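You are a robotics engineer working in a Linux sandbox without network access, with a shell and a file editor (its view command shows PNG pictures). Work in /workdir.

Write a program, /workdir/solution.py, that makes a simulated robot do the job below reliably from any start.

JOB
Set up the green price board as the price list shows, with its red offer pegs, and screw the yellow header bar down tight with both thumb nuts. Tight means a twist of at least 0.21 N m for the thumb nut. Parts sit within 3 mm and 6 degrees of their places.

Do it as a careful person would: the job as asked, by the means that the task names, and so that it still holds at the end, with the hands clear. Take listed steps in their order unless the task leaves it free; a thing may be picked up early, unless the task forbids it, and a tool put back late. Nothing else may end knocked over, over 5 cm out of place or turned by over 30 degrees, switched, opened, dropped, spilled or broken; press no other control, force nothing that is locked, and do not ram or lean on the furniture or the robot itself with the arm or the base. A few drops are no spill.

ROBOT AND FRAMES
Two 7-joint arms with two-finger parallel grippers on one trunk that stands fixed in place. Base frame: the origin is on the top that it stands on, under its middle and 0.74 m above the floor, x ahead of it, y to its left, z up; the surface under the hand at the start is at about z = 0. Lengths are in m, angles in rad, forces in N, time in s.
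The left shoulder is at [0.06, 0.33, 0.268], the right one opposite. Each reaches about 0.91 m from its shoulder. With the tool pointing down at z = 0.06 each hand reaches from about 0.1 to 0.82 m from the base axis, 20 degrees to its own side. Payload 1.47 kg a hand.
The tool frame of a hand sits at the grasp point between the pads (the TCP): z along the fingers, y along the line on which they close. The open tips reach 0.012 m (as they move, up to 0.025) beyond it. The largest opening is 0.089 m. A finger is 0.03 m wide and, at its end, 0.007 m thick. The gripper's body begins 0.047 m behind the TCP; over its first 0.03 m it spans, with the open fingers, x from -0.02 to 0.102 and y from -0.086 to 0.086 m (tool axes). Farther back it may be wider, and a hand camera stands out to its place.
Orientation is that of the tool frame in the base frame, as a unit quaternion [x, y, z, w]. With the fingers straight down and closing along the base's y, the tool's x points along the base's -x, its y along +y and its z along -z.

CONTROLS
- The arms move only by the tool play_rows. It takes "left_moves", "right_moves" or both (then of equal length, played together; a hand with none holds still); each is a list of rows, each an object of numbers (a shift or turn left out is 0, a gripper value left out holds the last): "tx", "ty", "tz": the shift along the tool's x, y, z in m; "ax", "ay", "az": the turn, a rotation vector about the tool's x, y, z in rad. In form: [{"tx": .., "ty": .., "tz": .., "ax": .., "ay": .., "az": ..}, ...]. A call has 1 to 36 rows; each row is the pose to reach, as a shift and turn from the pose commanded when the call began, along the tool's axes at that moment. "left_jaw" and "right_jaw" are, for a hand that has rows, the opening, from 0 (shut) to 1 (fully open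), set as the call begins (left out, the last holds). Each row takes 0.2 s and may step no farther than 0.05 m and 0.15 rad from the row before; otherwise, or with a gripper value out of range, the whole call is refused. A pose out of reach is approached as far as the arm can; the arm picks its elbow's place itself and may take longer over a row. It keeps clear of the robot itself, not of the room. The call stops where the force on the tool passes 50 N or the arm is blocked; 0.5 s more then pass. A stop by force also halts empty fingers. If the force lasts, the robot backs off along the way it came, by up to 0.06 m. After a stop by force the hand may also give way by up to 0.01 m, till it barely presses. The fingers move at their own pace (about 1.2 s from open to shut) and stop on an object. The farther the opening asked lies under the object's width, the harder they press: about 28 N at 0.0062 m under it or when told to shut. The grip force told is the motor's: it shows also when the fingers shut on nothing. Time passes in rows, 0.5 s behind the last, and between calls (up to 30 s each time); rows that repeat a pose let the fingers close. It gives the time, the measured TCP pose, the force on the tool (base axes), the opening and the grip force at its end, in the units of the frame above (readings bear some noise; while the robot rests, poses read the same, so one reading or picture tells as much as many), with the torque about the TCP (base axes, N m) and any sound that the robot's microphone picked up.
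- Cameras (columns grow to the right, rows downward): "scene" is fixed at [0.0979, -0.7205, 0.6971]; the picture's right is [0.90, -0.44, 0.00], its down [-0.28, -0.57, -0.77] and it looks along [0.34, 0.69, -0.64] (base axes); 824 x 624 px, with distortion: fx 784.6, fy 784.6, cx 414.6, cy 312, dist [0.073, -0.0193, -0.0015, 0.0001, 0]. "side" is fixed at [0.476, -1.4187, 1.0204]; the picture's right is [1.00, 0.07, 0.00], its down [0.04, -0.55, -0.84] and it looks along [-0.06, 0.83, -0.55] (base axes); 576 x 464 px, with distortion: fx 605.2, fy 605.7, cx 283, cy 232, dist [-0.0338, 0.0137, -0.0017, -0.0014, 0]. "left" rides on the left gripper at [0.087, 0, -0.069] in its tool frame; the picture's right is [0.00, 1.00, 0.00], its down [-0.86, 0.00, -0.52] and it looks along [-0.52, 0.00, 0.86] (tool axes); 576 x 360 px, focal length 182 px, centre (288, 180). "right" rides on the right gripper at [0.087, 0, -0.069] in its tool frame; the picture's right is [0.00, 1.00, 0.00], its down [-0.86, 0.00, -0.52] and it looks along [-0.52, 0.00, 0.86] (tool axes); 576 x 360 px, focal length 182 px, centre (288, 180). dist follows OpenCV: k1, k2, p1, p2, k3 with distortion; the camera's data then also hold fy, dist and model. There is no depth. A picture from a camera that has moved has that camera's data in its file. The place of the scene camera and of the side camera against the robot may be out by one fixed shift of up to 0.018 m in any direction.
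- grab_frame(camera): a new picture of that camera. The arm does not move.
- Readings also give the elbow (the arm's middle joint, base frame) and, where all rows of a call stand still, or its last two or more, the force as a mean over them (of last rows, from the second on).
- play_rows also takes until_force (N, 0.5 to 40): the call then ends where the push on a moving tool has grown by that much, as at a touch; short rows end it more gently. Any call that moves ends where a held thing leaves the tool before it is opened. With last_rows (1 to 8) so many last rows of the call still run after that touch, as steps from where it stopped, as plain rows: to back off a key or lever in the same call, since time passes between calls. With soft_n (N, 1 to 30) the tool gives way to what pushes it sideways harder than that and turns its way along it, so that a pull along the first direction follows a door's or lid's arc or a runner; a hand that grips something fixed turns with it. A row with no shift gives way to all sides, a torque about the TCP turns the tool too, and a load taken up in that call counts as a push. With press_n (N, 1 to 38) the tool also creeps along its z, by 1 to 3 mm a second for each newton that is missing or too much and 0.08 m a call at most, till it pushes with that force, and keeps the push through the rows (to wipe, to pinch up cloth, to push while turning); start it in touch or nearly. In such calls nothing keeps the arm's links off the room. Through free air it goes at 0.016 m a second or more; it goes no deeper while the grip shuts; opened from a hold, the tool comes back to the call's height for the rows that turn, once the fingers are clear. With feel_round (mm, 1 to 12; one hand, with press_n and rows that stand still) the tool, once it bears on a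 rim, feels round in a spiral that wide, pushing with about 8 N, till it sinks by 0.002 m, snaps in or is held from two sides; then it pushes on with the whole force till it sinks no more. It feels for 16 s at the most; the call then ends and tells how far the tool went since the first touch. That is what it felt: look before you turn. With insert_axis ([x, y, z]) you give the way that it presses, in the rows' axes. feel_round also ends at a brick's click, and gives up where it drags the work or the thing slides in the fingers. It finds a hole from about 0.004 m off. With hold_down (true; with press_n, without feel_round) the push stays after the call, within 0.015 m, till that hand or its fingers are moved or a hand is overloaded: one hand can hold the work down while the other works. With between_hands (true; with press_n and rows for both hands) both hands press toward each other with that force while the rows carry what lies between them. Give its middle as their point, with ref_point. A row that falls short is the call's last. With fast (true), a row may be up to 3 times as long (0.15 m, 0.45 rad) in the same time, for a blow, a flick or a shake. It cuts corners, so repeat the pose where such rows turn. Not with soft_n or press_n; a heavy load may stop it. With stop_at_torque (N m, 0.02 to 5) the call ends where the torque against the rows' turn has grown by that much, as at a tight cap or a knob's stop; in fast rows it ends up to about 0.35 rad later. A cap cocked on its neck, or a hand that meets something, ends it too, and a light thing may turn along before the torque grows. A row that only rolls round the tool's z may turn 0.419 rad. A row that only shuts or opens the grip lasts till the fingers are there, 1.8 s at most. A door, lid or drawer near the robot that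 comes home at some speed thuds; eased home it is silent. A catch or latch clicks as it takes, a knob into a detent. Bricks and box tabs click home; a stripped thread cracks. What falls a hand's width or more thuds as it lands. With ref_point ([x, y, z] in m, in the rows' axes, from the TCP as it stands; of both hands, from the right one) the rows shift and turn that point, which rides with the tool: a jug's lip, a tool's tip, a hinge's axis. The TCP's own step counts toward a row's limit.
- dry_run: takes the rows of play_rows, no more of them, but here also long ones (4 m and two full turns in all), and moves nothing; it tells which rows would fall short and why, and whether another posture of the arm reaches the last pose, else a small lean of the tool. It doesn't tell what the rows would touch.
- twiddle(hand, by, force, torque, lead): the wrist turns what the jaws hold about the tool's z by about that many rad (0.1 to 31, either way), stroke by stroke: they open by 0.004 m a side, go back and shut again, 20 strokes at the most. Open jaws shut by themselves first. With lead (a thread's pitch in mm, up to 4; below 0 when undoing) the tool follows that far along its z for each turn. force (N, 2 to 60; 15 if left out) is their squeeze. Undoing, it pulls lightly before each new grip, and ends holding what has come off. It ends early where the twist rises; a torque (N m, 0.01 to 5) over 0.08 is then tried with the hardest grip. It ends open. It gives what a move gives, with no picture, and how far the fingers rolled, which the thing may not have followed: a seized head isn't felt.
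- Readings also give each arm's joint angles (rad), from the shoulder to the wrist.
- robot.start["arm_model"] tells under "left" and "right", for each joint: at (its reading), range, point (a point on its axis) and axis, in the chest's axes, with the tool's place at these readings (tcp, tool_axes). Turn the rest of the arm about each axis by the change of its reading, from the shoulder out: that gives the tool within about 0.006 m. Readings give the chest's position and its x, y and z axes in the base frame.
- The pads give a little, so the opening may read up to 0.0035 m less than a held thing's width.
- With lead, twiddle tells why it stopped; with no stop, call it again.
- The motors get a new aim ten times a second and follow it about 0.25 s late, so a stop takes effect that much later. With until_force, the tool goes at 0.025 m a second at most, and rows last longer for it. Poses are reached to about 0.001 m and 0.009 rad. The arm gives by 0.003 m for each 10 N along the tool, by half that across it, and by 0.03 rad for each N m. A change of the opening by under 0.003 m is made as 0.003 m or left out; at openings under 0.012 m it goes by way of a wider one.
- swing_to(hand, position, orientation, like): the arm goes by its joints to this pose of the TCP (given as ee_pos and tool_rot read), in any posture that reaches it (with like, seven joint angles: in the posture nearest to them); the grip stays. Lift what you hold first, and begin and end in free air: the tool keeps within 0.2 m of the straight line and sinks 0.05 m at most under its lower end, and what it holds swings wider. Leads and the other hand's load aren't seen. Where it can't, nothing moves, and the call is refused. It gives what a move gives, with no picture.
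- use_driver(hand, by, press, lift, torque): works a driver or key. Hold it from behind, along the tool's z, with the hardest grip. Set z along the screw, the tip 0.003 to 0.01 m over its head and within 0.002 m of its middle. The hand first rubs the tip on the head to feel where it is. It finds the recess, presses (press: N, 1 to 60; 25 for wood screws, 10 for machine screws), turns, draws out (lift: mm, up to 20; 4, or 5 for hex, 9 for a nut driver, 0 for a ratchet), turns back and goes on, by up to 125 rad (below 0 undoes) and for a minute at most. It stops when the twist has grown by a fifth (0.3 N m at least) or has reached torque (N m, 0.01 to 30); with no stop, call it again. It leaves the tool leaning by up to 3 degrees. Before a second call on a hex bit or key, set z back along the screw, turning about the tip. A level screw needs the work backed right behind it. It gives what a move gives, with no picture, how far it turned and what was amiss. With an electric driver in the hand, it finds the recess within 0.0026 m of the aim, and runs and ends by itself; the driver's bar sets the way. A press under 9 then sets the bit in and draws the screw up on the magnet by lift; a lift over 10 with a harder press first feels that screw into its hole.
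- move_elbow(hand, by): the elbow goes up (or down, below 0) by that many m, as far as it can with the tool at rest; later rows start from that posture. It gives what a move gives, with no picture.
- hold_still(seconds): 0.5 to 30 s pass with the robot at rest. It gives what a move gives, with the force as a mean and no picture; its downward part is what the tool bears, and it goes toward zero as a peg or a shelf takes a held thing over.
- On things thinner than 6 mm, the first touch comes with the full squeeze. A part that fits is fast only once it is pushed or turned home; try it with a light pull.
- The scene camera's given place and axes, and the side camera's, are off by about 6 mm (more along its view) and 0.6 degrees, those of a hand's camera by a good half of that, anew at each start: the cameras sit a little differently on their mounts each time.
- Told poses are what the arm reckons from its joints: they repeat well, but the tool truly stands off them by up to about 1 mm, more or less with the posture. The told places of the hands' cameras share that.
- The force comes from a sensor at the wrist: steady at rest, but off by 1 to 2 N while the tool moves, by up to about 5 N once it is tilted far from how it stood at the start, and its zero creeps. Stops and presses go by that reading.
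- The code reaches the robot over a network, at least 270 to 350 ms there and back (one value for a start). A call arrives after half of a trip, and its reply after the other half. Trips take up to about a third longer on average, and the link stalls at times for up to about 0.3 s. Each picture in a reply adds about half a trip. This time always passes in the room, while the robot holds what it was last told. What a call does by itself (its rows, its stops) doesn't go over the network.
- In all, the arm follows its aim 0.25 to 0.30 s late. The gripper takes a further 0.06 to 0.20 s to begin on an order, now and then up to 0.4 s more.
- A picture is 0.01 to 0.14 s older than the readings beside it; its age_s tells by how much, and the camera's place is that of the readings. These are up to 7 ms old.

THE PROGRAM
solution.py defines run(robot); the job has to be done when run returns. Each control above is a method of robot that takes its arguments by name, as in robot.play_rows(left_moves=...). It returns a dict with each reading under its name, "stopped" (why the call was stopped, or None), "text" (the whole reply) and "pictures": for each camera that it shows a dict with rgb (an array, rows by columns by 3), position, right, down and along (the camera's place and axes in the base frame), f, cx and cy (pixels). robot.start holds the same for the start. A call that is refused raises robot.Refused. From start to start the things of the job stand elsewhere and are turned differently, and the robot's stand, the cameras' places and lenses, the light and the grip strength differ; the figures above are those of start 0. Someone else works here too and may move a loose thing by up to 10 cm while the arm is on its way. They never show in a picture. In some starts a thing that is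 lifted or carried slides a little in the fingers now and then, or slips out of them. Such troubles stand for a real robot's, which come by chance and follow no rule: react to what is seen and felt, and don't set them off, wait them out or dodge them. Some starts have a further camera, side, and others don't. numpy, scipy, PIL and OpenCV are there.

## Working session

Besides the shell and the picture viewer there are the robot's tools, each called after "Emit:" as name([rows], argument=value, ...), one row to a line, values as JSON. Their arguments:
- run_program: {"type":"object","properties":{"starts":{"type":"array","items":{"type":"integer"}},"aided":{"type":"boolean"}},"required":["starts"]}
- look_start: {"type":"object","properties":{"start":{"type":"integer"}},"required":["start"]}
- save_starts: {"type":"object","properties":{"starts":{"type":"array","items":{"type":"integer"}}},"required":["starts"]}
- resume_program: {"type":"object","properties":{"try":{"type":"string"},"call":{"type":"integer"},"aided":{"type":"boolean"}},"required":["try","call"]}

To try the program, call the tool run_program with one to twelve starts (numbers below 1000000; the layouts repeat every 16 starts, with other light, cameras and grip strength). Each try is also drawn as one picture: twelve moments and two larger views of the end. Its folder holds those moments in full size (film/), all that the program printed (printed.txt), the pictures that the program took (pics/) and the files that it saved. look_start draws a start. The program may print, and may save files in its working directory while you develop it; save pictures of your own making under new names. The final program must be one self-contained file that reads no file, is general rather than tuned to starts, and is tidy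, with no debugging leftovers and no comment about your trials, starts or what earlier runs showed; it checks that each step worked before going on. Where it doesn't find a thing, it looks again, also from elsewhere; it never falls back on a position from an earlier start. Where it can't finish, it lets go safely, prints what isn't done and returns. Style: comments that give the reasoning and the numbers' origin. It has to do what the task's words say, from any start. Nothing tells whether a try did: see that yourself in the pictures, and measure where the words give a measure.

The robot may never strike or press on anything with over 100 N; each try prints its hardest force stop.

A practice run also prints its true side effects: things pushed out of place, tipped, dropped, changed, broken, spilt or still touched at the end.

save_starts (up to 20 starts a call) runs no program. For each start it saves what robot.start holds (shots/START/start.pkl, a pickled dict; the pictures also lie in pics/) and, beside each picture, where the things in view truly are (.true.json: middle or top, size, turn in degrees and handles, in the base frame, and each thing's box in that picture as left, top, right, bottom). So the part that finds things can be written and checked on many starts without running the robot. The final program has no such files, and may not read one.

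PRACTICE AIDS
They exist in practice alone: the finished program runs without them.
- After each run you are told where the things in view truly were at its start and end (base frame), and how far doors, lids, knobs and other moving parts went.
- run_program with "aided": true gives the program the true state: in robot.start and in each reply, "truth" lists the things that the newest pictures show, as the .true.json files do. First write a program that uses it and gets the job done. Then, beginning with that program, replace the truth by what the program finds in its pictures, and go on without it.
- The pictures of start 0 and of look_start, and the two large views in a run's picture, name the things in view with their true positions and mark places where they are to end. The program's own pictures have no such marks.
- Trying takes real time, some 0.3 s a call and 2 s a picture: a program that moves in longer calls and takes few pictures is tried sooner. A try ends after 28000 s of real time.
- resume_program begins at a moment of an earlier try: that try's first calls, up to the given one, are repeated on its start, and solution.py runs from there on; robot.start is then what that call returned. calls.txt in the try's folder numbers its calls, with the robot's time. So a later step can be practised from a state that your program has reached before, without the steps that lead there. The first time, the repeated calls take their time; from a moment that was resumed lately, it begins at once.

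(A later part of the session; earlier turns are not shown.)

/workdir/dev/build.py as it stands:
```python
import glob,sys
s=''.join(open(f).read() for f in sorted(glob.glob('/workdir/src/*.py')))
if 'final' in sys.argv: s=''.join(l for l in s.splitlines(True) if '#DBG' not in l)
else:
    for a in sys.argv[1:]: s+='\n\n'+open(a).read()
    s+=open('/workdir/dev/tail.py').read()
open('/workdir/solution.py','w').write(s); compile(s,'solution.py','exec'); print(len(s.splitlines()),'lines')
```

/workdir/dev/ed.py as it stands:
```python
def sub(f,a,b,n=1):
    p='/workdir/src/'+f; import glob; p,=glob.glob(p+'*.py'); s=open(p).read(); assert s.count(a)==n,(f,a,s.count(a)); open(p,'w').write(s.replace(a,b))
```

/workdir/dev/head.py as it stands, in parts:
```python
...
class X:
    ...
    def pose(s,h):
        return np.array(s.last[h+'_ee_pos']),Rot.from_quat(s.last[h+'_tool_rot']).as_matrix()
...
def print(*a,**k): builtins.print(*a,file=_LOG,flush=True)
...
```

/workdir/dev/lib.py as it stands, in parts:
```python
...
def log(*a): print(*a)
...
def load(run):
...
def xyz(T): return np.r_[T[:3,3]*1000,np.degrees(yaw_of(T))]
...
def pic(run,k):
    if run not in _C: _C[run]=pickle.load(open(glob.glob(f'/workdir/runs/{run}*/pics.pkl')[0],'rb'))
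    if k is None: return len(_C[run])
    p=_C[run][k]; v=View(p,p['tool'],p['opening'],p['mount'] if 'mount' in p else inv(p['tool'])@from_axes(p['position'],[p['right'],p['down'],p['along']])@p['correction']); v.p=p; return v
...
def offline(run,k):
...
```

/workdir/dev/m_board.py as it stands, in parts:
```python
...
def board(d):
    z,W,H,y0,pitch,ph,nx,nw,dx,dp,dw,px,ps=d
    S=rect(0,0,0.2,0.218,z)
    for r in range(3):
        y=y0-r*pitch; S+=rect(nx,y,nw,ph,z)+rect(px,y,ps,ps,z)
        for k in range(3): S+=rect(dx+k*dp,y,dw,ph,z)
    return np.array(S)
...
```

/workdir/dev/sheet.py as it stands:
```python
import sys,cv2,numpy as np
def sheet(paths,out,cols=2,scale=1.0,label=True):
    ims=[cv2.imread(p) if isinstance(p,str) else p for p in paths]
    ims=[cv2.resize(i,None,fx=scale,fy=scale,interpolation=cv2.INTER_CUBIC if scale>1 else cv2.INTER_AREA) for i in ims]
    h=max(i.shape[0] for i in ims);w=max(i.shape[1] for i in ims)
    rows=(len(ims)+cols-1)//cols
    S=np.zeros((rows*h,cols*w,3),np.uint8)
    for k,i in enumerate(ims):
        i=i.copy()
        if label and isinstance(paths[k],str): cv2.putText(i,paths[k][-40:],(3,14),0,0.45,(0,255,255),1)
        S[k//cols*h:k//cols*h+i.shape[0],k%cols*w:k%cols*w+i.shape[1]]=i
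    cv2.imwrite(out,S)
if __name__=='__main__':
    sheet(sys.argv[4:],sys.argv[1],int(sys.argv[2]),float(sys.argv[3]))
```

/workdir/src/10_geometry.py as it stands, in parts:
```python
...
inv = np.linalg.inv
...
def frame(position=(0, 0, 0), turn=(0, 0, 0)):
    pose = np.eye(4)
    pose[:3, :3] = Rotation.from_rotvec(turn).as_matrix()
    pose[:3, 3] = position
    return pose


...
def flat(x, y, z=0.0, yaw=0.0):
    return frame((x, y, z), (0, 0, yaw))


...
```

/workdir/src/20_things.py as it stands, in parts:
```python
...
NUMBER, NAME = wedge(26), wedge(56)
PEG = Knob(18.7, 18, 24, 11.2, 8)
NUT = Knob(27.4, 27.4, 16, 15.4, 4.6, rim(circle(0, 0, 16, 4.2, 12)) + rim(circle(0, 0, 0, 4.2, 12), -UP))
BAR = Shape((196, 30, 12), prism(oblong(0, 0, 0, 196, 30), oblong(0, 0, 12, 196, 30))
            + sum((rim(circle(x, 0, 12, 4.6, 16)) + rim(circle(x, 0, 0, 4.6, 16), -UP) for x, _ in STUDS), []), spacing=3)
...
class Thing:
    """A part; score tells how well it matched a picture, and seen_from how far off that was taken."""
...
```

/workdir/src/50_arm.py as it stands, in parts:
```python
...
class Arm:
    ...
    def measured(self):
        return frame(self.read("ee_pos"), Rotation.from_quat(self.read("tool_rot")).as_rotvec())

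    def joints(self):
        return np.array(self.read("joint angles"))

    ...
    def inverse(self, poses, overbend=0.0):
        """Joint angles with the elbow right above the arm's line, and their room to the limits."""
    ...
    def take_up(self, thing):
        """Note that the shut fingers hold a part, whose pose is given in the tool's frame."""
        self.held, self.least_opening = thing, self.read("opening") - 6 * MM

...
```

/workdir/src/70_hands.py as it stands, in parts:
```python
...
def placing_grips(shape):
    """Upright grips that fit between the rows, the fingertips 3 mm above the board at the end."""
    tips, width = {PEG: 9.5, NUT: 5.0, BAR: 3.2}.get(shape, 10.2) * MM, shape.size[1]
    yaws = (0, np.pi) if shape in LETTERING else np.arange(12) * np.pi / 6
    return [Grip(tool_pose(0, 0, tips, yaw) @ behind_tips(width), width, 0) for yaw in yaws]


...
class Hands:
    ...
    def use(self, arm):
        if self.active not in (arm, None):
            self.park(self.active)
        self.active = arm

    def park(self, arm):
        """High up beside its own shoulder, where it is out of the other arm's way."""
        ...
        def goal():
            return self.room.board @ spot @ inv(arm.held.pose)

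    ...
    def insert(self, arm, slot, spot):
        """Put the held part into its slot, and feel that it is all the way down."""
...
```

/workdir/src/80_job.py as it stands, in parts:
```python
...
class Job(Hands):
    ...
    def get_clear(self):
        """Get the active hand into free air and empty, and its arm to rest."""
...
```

```bash
cd /workdir; cat dev/t_synth.py; cat dev/lib.py; cat dev/ed.py; python - <<'E'
import pickle
s=pickle.load(open('shots/1/start.pkl','rb'))
for k,v in s['arm_model']['left'].items(): print(k,v)
for k,v in s['arm_model']['right'].items(): print(k,v)
E
```

```text
import sys; sys.path.insert(0,"/workdir/dev")
import lib
from lib import *
from plot_layouts import plot
L=pickle.load(open('/workdir/dev/layouts.pkl','rb'))
WANTED=[('pine',NAME_X,22),('1',-12,22),('2',19,22),('0',50,22),('peg',83,22),('softener',NAME_X,-30),('1',-12,-30),('7',19,-30),('5',50,-30),('drink mix',NAME_X,-82),('3',-12,-82),('4',19,-82),('9',50,-82),('peg',83,-82)]
LAB=['0','1','1','2','3','4','5','6','7','8','9','bar','drink mix','nut','nut','peg','peg','pine','softener']
def outline(t):
    P=place(t.pose,t.shape.points); return P[P[:,2]<0.02]*(1,1,0)+(0,0,.002)
def make(seed,GAP=0.016):
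    g=np.random.default_rng(seed); base=L[list(L)[seed%len(L)]]; sheet=base['sheet']
    foot=Box(flat(sheet[0,3]+.1,sheet[1,3],0,yaw_of(sheet)),np.array([.21,.1,.05]))
    for _ in range(999):
        B=flat(g.uniform(.25,.41),sheet[1,3]+g.normal()*.03,0,g.choice([-90,-90,-90,90,0,180])*np.pi/180+g.uniform(-.2,.2)); bt=Thing('b',BOARD,B)
        if distance_to(foot,outline(bt)).min()>.012: break
    V=grid(np.arange(-0.1,0.95,.012),np.arange(-.85,.85,.012)); H=base['heights'].copy()
    old=[Thing(l,shape_of(l),T) for l,T in base['loose']]; P=np.dstack([V,np.zeros(V.shape[:2])]); bare=base['bare'].copy()
    for t in old+[Thing('b',BOARD,base['board'])]:
        d=distance_to(t.box(),P); H[(d<.04)&(H<.1)]=0; bare|=d<.02
    tall=ndimage.minimum_filter(H,3)>0; tall&=(np.abs(V[...,1]-sheet[1,3])>.3)&(V[...,0]>.2); dist=ndimage.distance_transform_edt(~tall)*.012
    things=[]
    for l in sorted(LAB,key=lambda l:-shape_of(l).size[0]):
        src=[T for k,T in L[list(L)[g.integers(len(L))]]['loose'] if k==l] or [T for k,T in L[0]['loose'] if k==l]
        T0=src[g.integers(len(src))]
        for n in range(5000):
            s=.03+n*2e-4; t=Thing(l,shape_of(l),flat(T0[0,3]+g.normal()*s,T0[1,3]+g.normal()*s,0,(yaw_of(T0)+g.normal()*.2)*(l not in('peg','nut'))),2,.2); O=outline(t)
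            if min(distance_to(b,O).min() for b in [bt.box()]+[x.box() for x in things])<GAP or any(distance_to(t.box(),outline(x)).min()<GAP for x in things): continue
            if distance_to(foot,O).min()<.013 or O[:,0].max()>sheet[0,3]+.195 or O[:,0].min()<.055: continue
            if min(length(O[:,:2]-(.06,y)).min() for y in(.33,-.33))<.083 or length(O[:,:2]).min()<.085 or np.abs(O[:,1]).max()>.48: continue
            c=np.round((O[:,:2]-V[0,0])/.012).astype(int)
            if dist[c[:,0],c[:,1]].min()<.02: continue
            break
        things.append(t)
    return B,sheet,things,H,bare
def play(s,rows,goal,opening=None,**o):
    q=s.inverse(goal[None])[0][0]; op=s.read('opening'); set_joints(s,q); s.aim=goal; s.reading['stopped']=None
    s.reading.update({s.side+'_ee_pos':goal[:3,3],s.side+'_tool_rot':Rotation.from_matrix(goal[:3,:3]).as_quat()})
    if opening is not None: s.reading[s.side+'_opening']=opening
    return True
Arm.play=play; Arm.can_follow=lambda s,p:True; Arm.raise_elbow=lambda s:False
class Sim(Job):
    def look(s,arm):
        class V: tool=arm.aim; opening=arm.read('opening')
        return V
    def refit_board(s,*a): pass
    def measure_hold(s,*a): pass
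    def inspect(s): s.unchecked=False
    def search(s): return False
    def hunt(s,lost): s.room.lost.remove(lost); s.room.loose.append(lost)
    def close_on(s,arm,grasp,width): arm.move(grasp); arm.set_opening(width); return True
    def lower(s,arm,goal,m): arm.move(goal)
    def screw_down(s,arm):
        b,f=s.stroke_range(arm); s.strokes.append(round(f-b,1))
        if f-b<1.2: raise Trouble('there is no room to turn the nut')
def build(seed):
    B,sheet,things,H,bare=make(seed); J=Sim(FakeRobot(0)); R=J.room; R.board,R.sheet,R.loose,R.heights,R.bare=B,sheet,things,H,bare; R.note=lambda v:None
    J.steps=slots_for(WANTED); J.strokes=[]
    for a in J.arms: set_joints(a,a.inverse(tool_pose(0.23,a.sign*0.5,0.35,-a.sign*np.pi/4)[None])[0][0]); a.resting=a.joints()
    return J
def simulate(seed,verbose=False):
    J=build(seed); R=J.room; logs=[]; lib.log=lambda *a:(logs.append(' '.join(map(str,a))),verbose and print(logs[-1])); lib.print=lambda *a:None; t=time.time()
    for _ in range(80):
        if J.troubles>3 or not J.dare(J.advance): break
        P=[l for l in logs if l.startswith('plan ')][-3:]
        if len(P)==3 and all('SHIFT' in l for l in P) and len({l.split(' [')[0].rsplit(' ',1)[0] for l in P})==1: logs.append('TROUBLE loop'); break
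    left=[s.label for st in J.open_steps() for s in st]
    print(seed,'OK ' if not left else 'FAIL',left[:4],'shifts',sum('SHIFT' in l for l in logs),'strokes',J.strokes,sorted({l.split('[')[0][8:] for l in logs if 'TROUBLE' in l}),J.troubles,'%.0fs'%(time.time()-t),flush=True)
    if left: cv2.imwrite(f'/workdir/view/syn{seed}.png',plot(R.board,R.sheet,[(x.label,x.pose) for x in R.loose+R.lost],f'{seed} {left[0]}',R.heights))
    return J
if __name__=='__main__':
    for seed in range(int(sys.argv[1]),int(sys.argv[2])): simulate(seed,len(sys.argv)>3)
import sys,glob,pickle,time,json; sys.path.insert(0,'/workdir/dev')
from sheet import sheet as contact
DEBUG=False
def log(*a): print(*a)
def keep(*a): pass
exec(compile(''.join(open(f).read() for f in sorted(glob.glob('/workdir/src/[0-8]*.py'))),'sol','exec'))
np.set_printoptions(suppress=True,linewidth=200,precision=2)
def load(run):
    P=pickle.load(open(f'/workdir/runs/{run}/pics.pkl','rb')); vs=[]; T={}
    for p in P:
        if p['cam'] not in('left','right'): continue
        if 'tool' not in p:
            r=p['read'];h=p['cam']; p['tool']=frame(r[h+'_ee_pos'],Rotation.from_quat(r[h+'_tool_rot']).as_rotvec()); p['opening']=r[h+'_opening']
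        v=View(p,p['tool'],p['opening'],inv(p['tool'])@from_axes(p['position'],[p['right'],p['down'],p['along']])); v.correct=lambda C,v=v,m=inv(v.tool)@v.camera:v.seat(m@C); v.side=p['cam']; v.tag=p['tag']; vs.append(v)
        for t in p.get('truth') or []: T[(t['name'],tuple(t['centre']))]=t
    return vs,list(T.values())
def xyz(T): return np.r_[T[:3,3]*1000,np.degrees(yaw_of(T))]
def draw(v,items=(),scale=2,crop=None,mask=False):
    im=cv2.cvtColor(np.clip(v.rgb,0,255).astype(np.uint8),cv2.COLOR_RGB2BGR)
    if mask: im[cv2.morphologyEx(v.hand,cv2.MORPH_GRADIENT,np.ones((2,2),np.uint8))>0]=(0,255,0)
    im=cv2.resize(im,None,fx=scale,fy=scale,interpolation=cv2.INTER_CUBIC)
    for sh,T,*lab in items:
        P=place(T,sh.points[sh.showing(place(inv(T),v.eye))]); uv=((v.project(P)+.5)*scale-.5)
        for u in uv: cv2.circle(im,tuple((u*16).astype(int)),12,(255,0,255),-1,cv2.LINE_AA,4)
        if lab: cv2.putText(im,lab[0],tuple(uv.min(0).astype(int)),0,0.5,(0,255,255),1)
    if crop is not None:
        c=((v.project(crop[0])+.5)*scale).astype(int); r=crop[1]; im=cv2.copyMakeBorder(im,r,r,r,r,0)[max(c[1],0):c[1]+2*r,max(c[0],0):c[0]+2*r]
    return im
def setup(run,verbose=False):
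    import os
    vs,T=load(run); hi=[v for v in vs if v.tag=='high']; t=time.time(); cf=f'/workdir/runs/{run}/setup.pkl'
    if os.path.exists(cf) and not verbose:
        C,sh,B=pickle.load(open(cf,'rb'))
        for v in vs: v.correct(C[v.side])
        return vs,T,sh,B
    B=find_board(hi); t1=time.time(); sh=find_sheet(hi,B); t2=time.time(); C={}
    if verbose: print(run,'sheet',xyz(sh),'board',xyz(B),[(t['centre'],t['yaw']) for t in T if 'board' in t['name']],'%.1f %.1f'%(t1-t,t2-t1))
    for h in('left','right'):
        f=fit_board([v for v in vs if v.side==h and v.tag in('board','side')],B,[sheet_box(sh)],(0.002,)*3+(0.002,)*3); C[h]=f.correction
        for v in vs:
            if v.side==h: v.correct(f.correction)
        if verbose: print('  ',h,xyz(f.pose),'%.2f'%f.support,f.count,f.correction[:3,3]*1000,turn_of(f.correction)*1000)
    g=fit(hi,[v.open_pixels() for v in hi],SHEET,sh,(.01,.01,.01,.02,.05,.05),(4,4,3,2,1.2))
    if verbose: print('   sheet',xyz(g.pose),np.degrees(np.arccos(g.pose[2,2])),'%.2f'%g.support,g.count,'%.1f'%(time.time()-t2))
    pickle.dump((C,g.pose,f.pose),open(cf,'wb'))
    return vs,T,g.pose,f.pose
RUNS=['017_start0','017_start1','017_start3','017_start10']
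def truth(start):
    T={}
    for f in glob.glob(f'/workdir/shots/{start%16}/**/*.true.json',recursive=True):
        J=json.load(open(f)); J=J if isinstance(J,list) else J.get('things',J)
        for t in J: T[(t['name'],tuple(t['centre']))]=t
    return list(T.values())
def scatter(x,y,c,xr,yr,title='',size=(340,300)):
    im=np.full((size[1],size[0],3),255,np.uint8); f=lambda a,b:(int(30+(a-xr[0])/(xr[1]-xr[0])*(size[0]-40)),int(size[1]-20-(b-yr[0])/(yr[1]-yr[0])*(size[1]-35)))
    for a in np.linspace(*xr,6): cv2.line(im,f(a,yr[0]),f(a,yr[1]),(220,)*3); cv2.putText(im,'%.2g'%a,(f(a,yr[0])[0]-8,size[1]-5),0,.35,0)
    for b in np.linspace(*yr,6): cv2.line(im,f(xr[0],b),f(xr[1],b),(220,)*3); cv2.putText(im,'%.2g'%b,(2,f(xr[0],b)[1]+3),0,.35,0)
    for a,b,k in zip(x,y,c): cv2.circle(im,f(a,b),2,{'g':(0,160,0),'r':(0,0,255),'b':(255,80,0)}[k],-1)
    cv2.putText(im,title,(40,11),0,.45,0); return im
def shape_of(l): return {'peg':PEG,'nut':NUT,'bar':BAR}.get(l) or (NUMBER if l.isdigit() else NAME)
_C={}
def pic(run,k):
    if run not in _C: _C[run]=pickle.load(open(glob.glob(f'/workdir/runs/{run}*/pics.pkl')[0],'rb'))
    if k is None: return len(_C[run])
    p=_C[run][k]; v=View(p,p['tool'],p['opening'],p['mount'] if 'mount' in p else inv(p['tool'])@from_axes(p['position'],[p['right'],p['down'],p['along']])@p['correction']); v.p=p; return v
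class FakeRobot:
    Refused=RuntimeError
    def __init__(s,start): s.start=pickle.load(open(f'/workdir/shots/{start%16}/start.pkl','rb'))
def set_joints(arm,q):
    T=arm.forward(np.array([q]))[0][0]; arm.reading=dict(arm.reading); arm.aim=T
    arm.reading.update({arm.side+'_joint angles':list(q),arm.side+'_ee_pos':T[:3,3],arm.side+'_tool_rot':Rotation.from_matrix(T[:3,:3]).as_quat()})
def offline(run,k):
    J=Job(FakeRobot(int(glob.glob(f'/workdir/runs/{run}*')[0].split('start')[1]))); R=J.room; p=pic(run,k).p
    R.board,R.sheet=p['board'],p['sheet']; last={}
    for i in range(k+1): last[pic(run,i).p['cam']]=pic(run,i).p.get('mount')
    for i in range(k+1):
        v=pic(run,i)
        if last[v.p['cam']] is not None: v.seat(last[v.p['cam']])
        R.carve(v)
    R.loose=[Thing(l,shape_of(l),T,2,.2) for l,T in p['loose']]; R.mounted=[Thing(l,shape_of(l),T) for l,T in p['mounted']]
    for a in J.arms: set_joints(a,a.inverse(tool_pose(0.23,a.sign*0.5,0.35,-a.sign*np.pi/4)[None])[0][0]); a.resting=a.joints()
    return J
def sub(f,a,b,n=1):
    p='/workdir/src/'+f; import glob; p,=glob.glob(p+'*.py'); s=open(p).read(); assert s.count(a)==n,(f,a,s.count(a)); open(p,'w').write(s.replace(a,b))
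at [-1.11858, -0.44855, 0.63425, 2.06385, 0.26232, 1.45299, 2.57715]
range [[-3.05433, 3.05433], [-2.02458, 2.05949], [-3.05433, 3.05433], [-0.05236, 3.15905], [-3.05433, 3.05433], [-1.65806, 3.10669], [-3.05433, 3.05433]]
point [[0.06, 0.33, 0.0], [0.06, 0.33, 0.0], [0.0045, 0.2157, 0.264], [0.0491, 0.2364, 0.2824], [0.3546, 0.4063, 0.3161], [0.3546, 0.4063, 0.3161], [0.4187, 0.4469, 0.219]]
axis [[0.0, 0.0, -1.0], [-0.8995, 0.437, 0.0], [0.1895, 0.3901, -0.9011], [-0.4912, 0.8323, 0.257], [-0.8386, -0.5316, 0.1187], [-0.5355, 0.8446, -0.0005], [0.0007, 0.0011, 1.0]]
slides [False, False, False, False, False, False, False]
tcp [0.4186, 0.4467, 0.0692]
tool_axes [[-1.0, -0.0007, 0.0007], [-0.0007, 1.0, -0.0011], [-0.0007, -0.0011, -1.0]]
at [0.75974, 0.04311, 0.07802, 1.72177, -0.00384, 1.37829, -2.30383]
range [[-3.05433, 3.05433], [-2.02458, 2.05949], [-3.05433, 3.05433], [-0.05236, 3.15905], [-3.05433, 3.05433], [-1.65806, 3.10669], [-3.05433, 3.05433]]
point [[0.06, -0.33, 0.0], [0.06, -0.33, 0.0], [0.0692, -0.3213, 0.2928], [0.1042, -0.2823, 0.2905], [0.3392, -0.0215, 0.3006], [0.3392, -0.0215, 0.3006], [0.3899, 0.0349, 0.2035]]
axis [[0.0, 0.0, 1.0], [-0.6887, 0.725, 0.0], [0.0312, 0.0297, 0.9991], [-0.7431, 0.6692, 0.0034], [0.6561, 0.7296, -0.1927], [-0.7436, 0.6686, -0.0004], [-0.0006, -0.0013, -1.0]]
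slides [False, False, False, False, False, False, False]
tcp [0.3898, 0.0347, 0.0537]
tool_axes [[-1.0, -0.0007, 0.0006], [-0.0007, 1.0, -0.0013], [-0.0006, -0.0013, -1.0]]
```

```bash
cd /workdir; grep -l "joint 1 at its end" runs/*/log.txt; grep -h "dry run" runs/02[5-9]*/log.txt runs/03[0-3]*/log.txt | sed -E 's/.*\(row [0-9]+: ([^;(]*).*/\1/' | sort | uniq -c | sort -rn | head
python - <<'E'
import sys; sys.path.insert(0,'/workdir/dev')
from ed import sub
sub('50','''        if astray:
            self.reading = self.robot.move_elbow(hand=self.side, by=0.3)
        return astray
''','''        if astray:
            self.reading = self.robot.move_elbow(hand=self.side, by=0.3)
        return astray

    def twisted(self):
        """Where two joint axes come into line, both joints may spin half a turn toward their ends."""
        return np.abs(self.joints() - self.inverse(self.aim[None])[0][0])[:6].max() > np.pi / 2

    def untwist(self):
        """Go by the joints into the usual posture; the tool may swing out by 0.2 m on the way."""
        goal, (usual,) = self.aim, self.inverse(self.aim[None])[0]
        log("  UNTWIST", self.side, self.joints(), usual)  #DBG
        self.reading = self.robot.swing_to(hand=self.side, position=goal[:3, 3].tolist(), like=usual.tolist(),
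                                           orientation=Rotation.from_matrix(goal[:3, :3]).as_quat().tolist())
        self.aim = self.measured()
        log("  untwisted", self.joints(), xyz(inv(goal) @ self.aim), self.reading["stopped"])  #DBG
''')
sub('70','''        if self.active not in (arm, None):
            self.park(self.active)
''','''        if self.active is not None and (self.active is not arm or arm.twisted()):
            self.park(self.active)
''')
sub('70','''        arm.resting, arm.trail = arm.joints(), []
''','''        if arm.twisted():
            arm.untwist()
        arm.resting, arm.trail = arm.joints(), []
''')
sub('80','''        if arm.held is not None:
            take =''','''        if arm.held is not None:
            self.use(arm)
            take =''')
E
cat > dev/mk_resume.py <<'E'
import sys; sys.path.insert(0,'/workdir/dev')
from lib import *
import base64,zlib
run,k=sys.argv[1],int(sys.argv[2]); J=offline(run,k); R=J.room; st=J.arms[0].robot.start
last={pic(run,i).p['cam']:pic(run,i).p['mount'].tolist() for i in range(k+1)}
D=dict(start={k:st[k] for k in('arm_model','chest position','chest axes')},cam={s:{k:list(map(float,st['pictures'][s][k])) for k in('position','right','down','along')} for s in('left','right')},mount=last,board=R.board.tolist(),sheet=R.sheet.tolist(),loose=[(t.label,t.pose.tolist()) for t in R.loose],heights=R.heights.round(3).tolist(),bare=R.bare.tolist())
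open('/workdir/exp/state.py','w').write('import base64,zlib,json\n_D=json.loads(zlib.decompress(base64.b64decode(%r)))\n'%base64.b64encode(zlib.compress(json.dumps(D).encode()))+'''
def _resume(robot):
    class P:
        start = dict(robot.start, **_D['start'], pictures=_D['cam'])
        def __getattr__(s, n): return getattr(robot, n)
    J = Job(P()); R = J.room
    for a in J.arms: a.mount = np.array(_D['mount'][a.side])
    R.board, R.sheet, R.heights, R.bare = (np.array(_D[k]) for k in ('board', 'sheet', 'heights', 'bare'))
    R.free[:] = R.voxels[..., 2] >= R.heights[..., None]
    R.loose = [Thing(l, {'peg':PEG,'nut':NUT,'bar':BAR}.get(l) or (NUMBER if l.isdigit() else NAME), np.array(T), 2, .2) for l, T in _D['loose']]
    return J
''')
E
python dev/mk_resume.py 034_start1 36
cat > exp/r_twist.py <<'E'
BUDGET=500
def run(robot):
    J=_resume(robot); R=J.room; L=J.arms[0]
    R.loose=[t for t in R.loose if t.label!='bar']
    for a in J.arms: log(a.side, a.joints(), a.inverse(a.aim[None])[0], a.twisted(), xyz(a.aim))
    bar=flat(.36,0,.24)@frame(turn=(np.pi/2,0,0))
    g=min(placing_grips(BAR),key=lambda g:0)
    L.take_up(Thing('bar',BAR,inv(g.pose))); J.active=L
    J.get_clear()
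    for a in J.arms: log(a.side, a.joints(), a.inverse(a.aim[None])[0], a.twisted(), xyz(a.aim))
E
python dev/build.py exp/state.py exp/r_twist.py
```

```text
runs/012_start8/log.txt
runs/034_start1/log.txt
    113 the arm would meet the other arm
    110 joint 6, 7 at its end 
     37 the arm would meet the robot's body
     32 joint 6 at its end 
      4 joint 3, 5 at its end 
      3 the arm is stretched
2282 lines
```

Emit:
resume_program(try="034_start1", call=237)

```text
start 1: the program ran to its end; ended at 517 s after 7 calls; force stops 0; side effects: pb header is still touched; picture: runs/035_start1/film.png
truly, at the start (base frame, m): price board middle [0.348, 0.188, 0.023], turned -90.0 degrees; pine name block middle [0.333, -0.008, 0.016], turned -98.0 degrees; number one block middle [0.386, 0.399, 0.016], turned -74.0 degrees; number two block middle [0.19, 0.441, 0.016], turned -57.0 degrees; number zero block middle [0.476, 0.347, 0.016], turned -95.0 degrees; offer peg middle [0.272, -0.064, 0.012], turned 0.0 degrees; softener name block middle [0.467, 0.009, 0.016], turned -68.0 degrees; number one block middle [0.353, 0.329, 0.016], turned -68.0 degrees; number seven block middle [0.152, 0.216, 0.016], turned -74.0 degrees; number five block middle [0.48, 0.444, 0.016], turned -65.0 degrees; drink mix name block middle [0.187, 0.077, 0.016], turned -64.0 degrees; number three block middle [0.344, 0.483, 0.016], turned -88.0 degrees; number four block middle [0.416, 0.331, 0.016], turned -89.0 degrees; number nine block middle [0.175, 0.386, 0.016], turned -79.0 degrees; offer peg middle [0.165, 0.167, 0.012], turned 113.0 degrees; header bar middle [0.529, -0.145, 0.006], turned -20.0 degrees
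truly, at the end (base frame, m): price board middle [0.348, 0.188, 0.023], turned -90.0 degrees; pine name block middle [0.333, -0.008, 0.016], turned -98.0 degrees; number one block middle [0.386, 0.399, 0.016], turned -74.0 degrees; number two block middle [0.19, 0.441, 0.016], turned -57.0 degrees; number zero block middle [0.476, 0.347, 0.016], turned -95.0 degrees; offer peg middle [0.272, -0.064, 0.012], turned 0.0 degrees; softener name block middle [0.467, 0.009, 0.016], turned -68.0 degrees; number one block middle [0.353, 0.329, 0.016], turned -68.0 degrees; number seven block middle [0.152, 0.216, 0.016], turned -74.0 degrees; number five block middle [0.48, 0.444, 0.016], turned -65.0 degrees; drink mix name block middle [0.187, 0.077, 0.016], turned -64.0 degrees; number three block middle [0.344, 0.483, 0.016], turned -88.0 degrees; number four block middle [0.416, 0.331, 0.016], turned -89.0 degrees; number nine block middle [0.175, 0.386, 0.016], turned -79.0 degrees; offer peg middle [0.165, 0.167, 0.012], turned 113.0 degrees; header bar middle [0.23, 0.5, 0.328], turned 135.0 degrees
EXC ^^^^^^^^^^^^^^^^^^^^^^^^^^^^^^^^^^^^^^^^^^^^^^^^^^^^^^^^^^^^
           ~~~~~~~~~~~~^^
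Refused: it found no way there; nothing moved
```

```bash
cd /workdir; cut -c1-250 runs/035_start1/log.txt; cat runs/035_start1/calls.txt | tail -8
```

```text
left [ 2.1 -1.7 -1.5  2.3  2.8 -0.4 -1.2] [[ 0.2 -0.1  0.   2.7  1.8  1.5  0.5]] True [360.6, 22.1, 239.5, -89.9]
right [-3.   1.   2.7  2.3 -0.4  1.7  2.1] [[-0.8 -0.8  0.   2.4 -0.   1.6  1.6]] True [230.1, -499.8, 349.6, 45.0]
  UNTWIST left [-0.  -0.4 -0.5  2.   3.  -1.5 -1.3] [-0.8 -0.8  0.   2.3 -0.   1.6  1.6]
Traceback (most recent call last):
  File "solution.py", line 2278, in run
    try: _run(_Guard(robot))
         ~~~~^^^^^^^^^^^^^^^
  File "solution.py", line 2251, in run
    J.get_clear()
    ~~~~~~~~~~~^^
  File "solution.py", line 2134, in get_clear
    self.use(arm)
    ~~~~~~~~^^^^^
  File "solution.py", line 1458, in use
    self.park(self.active)
    ~~~~~~~~~^^^^^^^^^^^^^
  File "solution.py", line 1469, in park
    arm.untwist()
    ~~~~~~~~~~~^^
  File "solution.py", line 1144, in untwist
    self.reading = self.robot.swing_to(hand=self.side, position=goal[:3, 3].tolist(), like=usual.tolist(),
                   ~~~~~~~~~~~~~~~~~~~^^^^^^^^^^^^^^^^^^^^^^^^^^^^^^^^^^^^^^^^^^^^^^^^^^^^^^^^^^^^^^^^^^^^
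Refused: it found no way there; nothing moved

real 10 cpu 1
236 503.6 s play_rows
237 504.9 s play_rows
238 506.2 s play_rows
239 506.6 s dry_run
240 510.3 s play_rows
241 513.6 s play_rows
242 515.5 s move_elbow
243 516.8 s play_rows
```

```bash
cd /workdir; for s in 5 10; do grep -v -E "dry run|no route|crowded" runs/034_start$s/log.txt | cut -c1-200 | tail -n +4 | head -48; echo ======; done
```

```text
list p120ps175d349p [520.5, -1.7, 1.3, -90.0] ['0', '1', '1', '2', '3', '4', '5', '6', '7', '8', '9', 'bar', 'drink mix', 'nut', 'nut', 'peg', 'peg', 'pine', 'softener'] []
plan bar left [336.9, -240.9, 12.0, 0.9] grip [-55.0, -0.0, -16.3, -180.0] 1.00 to False 2.8 t 136.9 SHIFT -1.0>9.0
#14  close look True [0.4, 0.1, -0.0, -0.5]
  grip 0.03 [0.2, 0.2, 0.3, 0.2]
  meeting 6.9 [360.0, 6.0, 240.0, 90.0] [-0. -1.  0.] [-0. -0. -1.]
  passed True 0.03 [1.1, 0.4, 0.0] [0.01, 0.04, -0.1]
  set down [0.6, 0.1, -0.0, -0.0]
#15#16#17#18#19hunt bar [ 332. -298.    0.] 5 0.61 [304.8, -297.8, 12.9, -0.0] [ 0. -0. -1.] True
#20#21#22#23hunt bar [ 304.8 -298.     0. ] 8 0.84 [333.0, -297.9, 12.6, -0.0] [ 0. -0. -1.] True
plan bar right [333.0, -297.9, 12.6, -0.0] grip [-55.0, -0.0, -16.3, -180.0] 1.00 to False 2.4 t 319.9 SHIFT -1.0>9.0
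#24  close look True [0.0, 0.0, 0.0, 0.0]
  grip 0.03 [-0.1, -0.7, -0.3, -0.0]
TROUBLE Trouble the hands find no way to meet [388.5, -297.9, 94.2, -180.0]
  set down [0.4, 0.5, -0.9, -0.1]
plan bar right [176.0, -82.0, 12.0, 45.0] grip [-55.0, -0.0, -16.3, -180.0] 1.00 to False 3.0 t 394.0 SHIFT -1.0>9.0
#25  close look True [0.2, -0.5, -0.0, -0.3]
  grip 0.03 [-0.6, -0.1, -0.3, -0.1]
  meeting 6.9 [360.0, -6.0, 240.0, -90.0] [-0.  1.  0.] [-0.  0. -1.]
  passed True 0.03 [-0.2, 0.3, 0.2] [-0.03, -0.02, -0.05]
  set down [-0.4, 0.6, 0.3, -0.0]
#29hunt bar [176. -82.   0.] 4 0.92 [175.6, -83.3, 0.0, -134.6] [-0.  0.  1.] True
plan bar left [174.9, -83.8, 0.0, -134.8] grip [0.0, 0.0, 28.0, 180.0] -1.00 to [0.0, 87.0, 18.0, -0.0] 18.3 t 499.7 
#30  close look True [-1.2, 0.3, 0.0, 0.1]
  grip 0.03 [-0.5, 0.2, 0.1, 0.1]
#31  board [-0.3, -0.2, 0.0, 0.1] 1.00 495 ['0.99']
  in hand [-0.4 -0.   0. ] 0.0 0.94 | [ 0.5 -0.  -0.8] -0.1 0.94 | [ 0.2  0.  -0.3] -0.4 0.88 |
  press [0.3, -0.8, 0.2, 0.1] [-1.  2. -5.]
#32#33#34#35  board [0.4, 0.3, -0.0, -0.0] 0.98 2241 ['0.99', '0.98', '1.00', '0.98']
  check bar s0.98 n583 d0.8 bar 0.92
real 599 cpu 114
======
plan bar right [241.0, -402.2, 12.0, 17.7] grip [-55.0, -0.0, -16.3, -180.0] 1.00 to False 3.6 t 115.1 SHIFT -1.0>9.0
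#16  close look True [-0.4, 0.8, -0.0, 0.1]
  grip 0.0299 [0.5, 0.3, -0.6, 0.3]
  meeting 6.9 [360.0, -6.0, 240.0, -90.0] [-0.  1.  0.] [-0.  0. -1.]
  passed True 0.0299 [-2.6, -1.0, -0.3] [-0.04, -0.03, 0.13]
  set down [1.2, -0.1, -0.0, -0.2]
#17#18#19#20hunt bar [128.  98.   0.] 4 0.90 [128.2, 95.8, 12.5, -89.7] [-0. -0. -1.] True
plan bar left [128.2, 95.8, 12.5, -89.7] grip [-55.0, -0.0, -16.3, -180.0] 1.00 to False 3.1 t 341.1 SHIFT -1.0>9.0
#21  close look True [0.0, 0.0, 0.0, -0.0]
  grip 0.0 [-0.0, 0.1, -0.0, 0.1]
TROUBLE Trouble the fingers did not close on the bar [129.6, 41.2, 94.3, 90.6]
#22#23#24#25hunt bar [128.2  95.8   0. ] 4 0.74 [107.0, 171.0, 12.4, -88.0] [-0. -0. -1.] True
plan bar right [107.0, 171.0, 12.4, -88.0] grip [-55.0, -0.0, -16.3, 0.0] 1.00 to False 3.0 t 447.3 SHIFT -1.0>9.0
#26  close look True [-1.2, -0.3, 0.0, -0.0]
  grip 0.0299 [-0.1, -0.3, -0.4, -0.1]
  meeting 2.4 [360.0, -4.2, 244.2, -180.0] [ 0.   0.7 -0.7] [ 1. -0.  0.]
  passed False 0.0356 [-0.1, -1.2, -0.1] [0.12, -0.06, 0.06]
TROUBLE Trouble the left hand could not take over [305.6, -15.7, 256.2, -179.7]
  set down [0.3, 1.1, -0.9, 0.0]
plan bar left [128.0, 98.0, 12.0, -45.0] grip [-55.0, -0.0, -16.3, -180.0] 1.00 to False 3.1 t 542.8 SHIFT -1.0>9.0
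#27  close look True [0.3, 1.7, -0.0, 0.4]
  grip 0.0299 [0.4, -0.0, -0.2, 0.0]
  meeting 6.9 [360.0, 6.0, 240.0, 90.0] [-0. -1.  0.] [-0. -0. -1.]
  passed True 0.0299 [1.6, 1.5, -1.1] [0.28, -0.05, 0.03]
  set down [-0.8, -0.2, -18.7, -0.0]
#28#29#30#31hunt bar [128.  98.   0.] 4 0.88 [118.2, 74.8, 0.0, -100.1] [-0.  0.  1.] True
plan bar left [119.0, 74.4, 0.0, -100.3] grip [0.0, 0.0, 28.0, 180.0] -1.00 to [0.0, 87.0, 18.0, -0.0] 3.7 t 713.2 
#32  close look True [-0.2, -1.0, 0.0, -0.1]
  grip 0.0299 [-0.0, -0.3, -0.0, -0.0]
#33  board [-0.1, -0.3, 0.0, -0.0] 0.91 490 ['0.90']
  in hand [-0.1  0.4 -0. ] 0.0 0.70 | [ 0.7  0.5 -2.5] 0.1 1.00 | [ 0.8  0.3 -1.1] -0.8 0.73 |
  press [1.0, -0.4, 0.2, -0.1] [-0.8  2.2 -5.7]
#34#35#36#37#38  board [0.3, 0.3, 0.0, -0.0] 0.87 2869 ['0.92', '0.92', '0.94', '0.92', '0.94']
  check bar s0.93 n1019 d1.7 bar 0.95
real 782 cpu 107
======
```

```bash
cd /workdir; grep -n -A8 "meeting 2.4" runs/034_start10/log.txt | cut -c1-260; grep -n -B1 -A8 "meeting 2.4" runs/034_start1/log.txt | cut -c1-260
```

```text
22:  meeting 2.4 [360.0, -4.2, 244.2, -180.0] [ 0.   0.7 -0.7] [ 1. -0.  0.]
23-  passed False 0.0356 [-0.1, -1.2, -0.1] [0.12, -0.06, 0.06]
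24-TROUBLE Trouble the left hand could not take over [305.6, -15.7, 256.2, -179.7]
25-  set down [0.3, 1.1, -0.9, 0.0]
26-plan bar left [128.0, 98.0, 12.0, -45.0] grip [-55.0, -0.0, -16.3, -180.0] 1.00 to False 3.1 t 542.8 SHIFT -1.0>9.0
27-#27  close look True [0.3, 1.7, -0.0, 0.4]
28-  grip 0.0299 [0.4, -0.0, -0.2, 0.0]
29-  meeting 6.9 [360.0, 6.0, 240.0, 90.0] [-0. -1.  0.] [-0. -0. -1.]
30-  passed True 0.0299 [1.6, 1.5, -1.1] [0.28, -0.05, 0.03]
100-  grip 0.012 [0.5, 0.4, 0.1, -0.1]
101:  meeting 2.4 [360.0, -4.2, 235.8, -0.0] [0.  0.7 0.7] [ 1. -0.  0.]
102-  passed True 0.03 [-0.2, 2.1, 0.3] [-0.03, 0.04, 0.0]
103-  dry run left hand would fall short: row 6 (row 6: joint 1 at its end (1 is at the shoulder); short by 0.017 m and 0.087 rad; another posture of the arm reaches the last pose)
104-  dry run left hand would fall short: row 6, 7, 8, 9 (row 6: joint 1 at its end (1 is at the shoulder); short by 0.01 m and 0.087 rad; another posture of the arm reaches the last pose)
105-  dry run left hand would fall short: row 6, 7, 8, 9, 10, 11 (row 6: joint 1 at its end (1 is at the shoulder); short by 0.005 m and 0.105 rad; another posture of the arm reaches the last pose)
106-  dry run left hand would fall short: row 11 (row 11: joint 1 at its end (1 is at the shoulder); short by 0.031 m and 0.0 rad; another posture of the arm reaches the last pose)
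107-  dry run left hand would fall short: row 11 (row 11: joint 1 at its end (1 is at the shoulder); short by 0.034 m and 0.0 rad; another posture of the arm reaches the last pose)
108-  no route left [359.9, 15.7, 256.0, -179.9] [332.0, 2.0, 93.0, 180.0]
109-  dry run left hand would fall short: row 7, 8, 9, 10, 11, 12 (row 7: joint 1 at its end (1 is at the shoulder); short by 0.005 m and 0.035 rad; another posture of the arm reaches the last pose)
```

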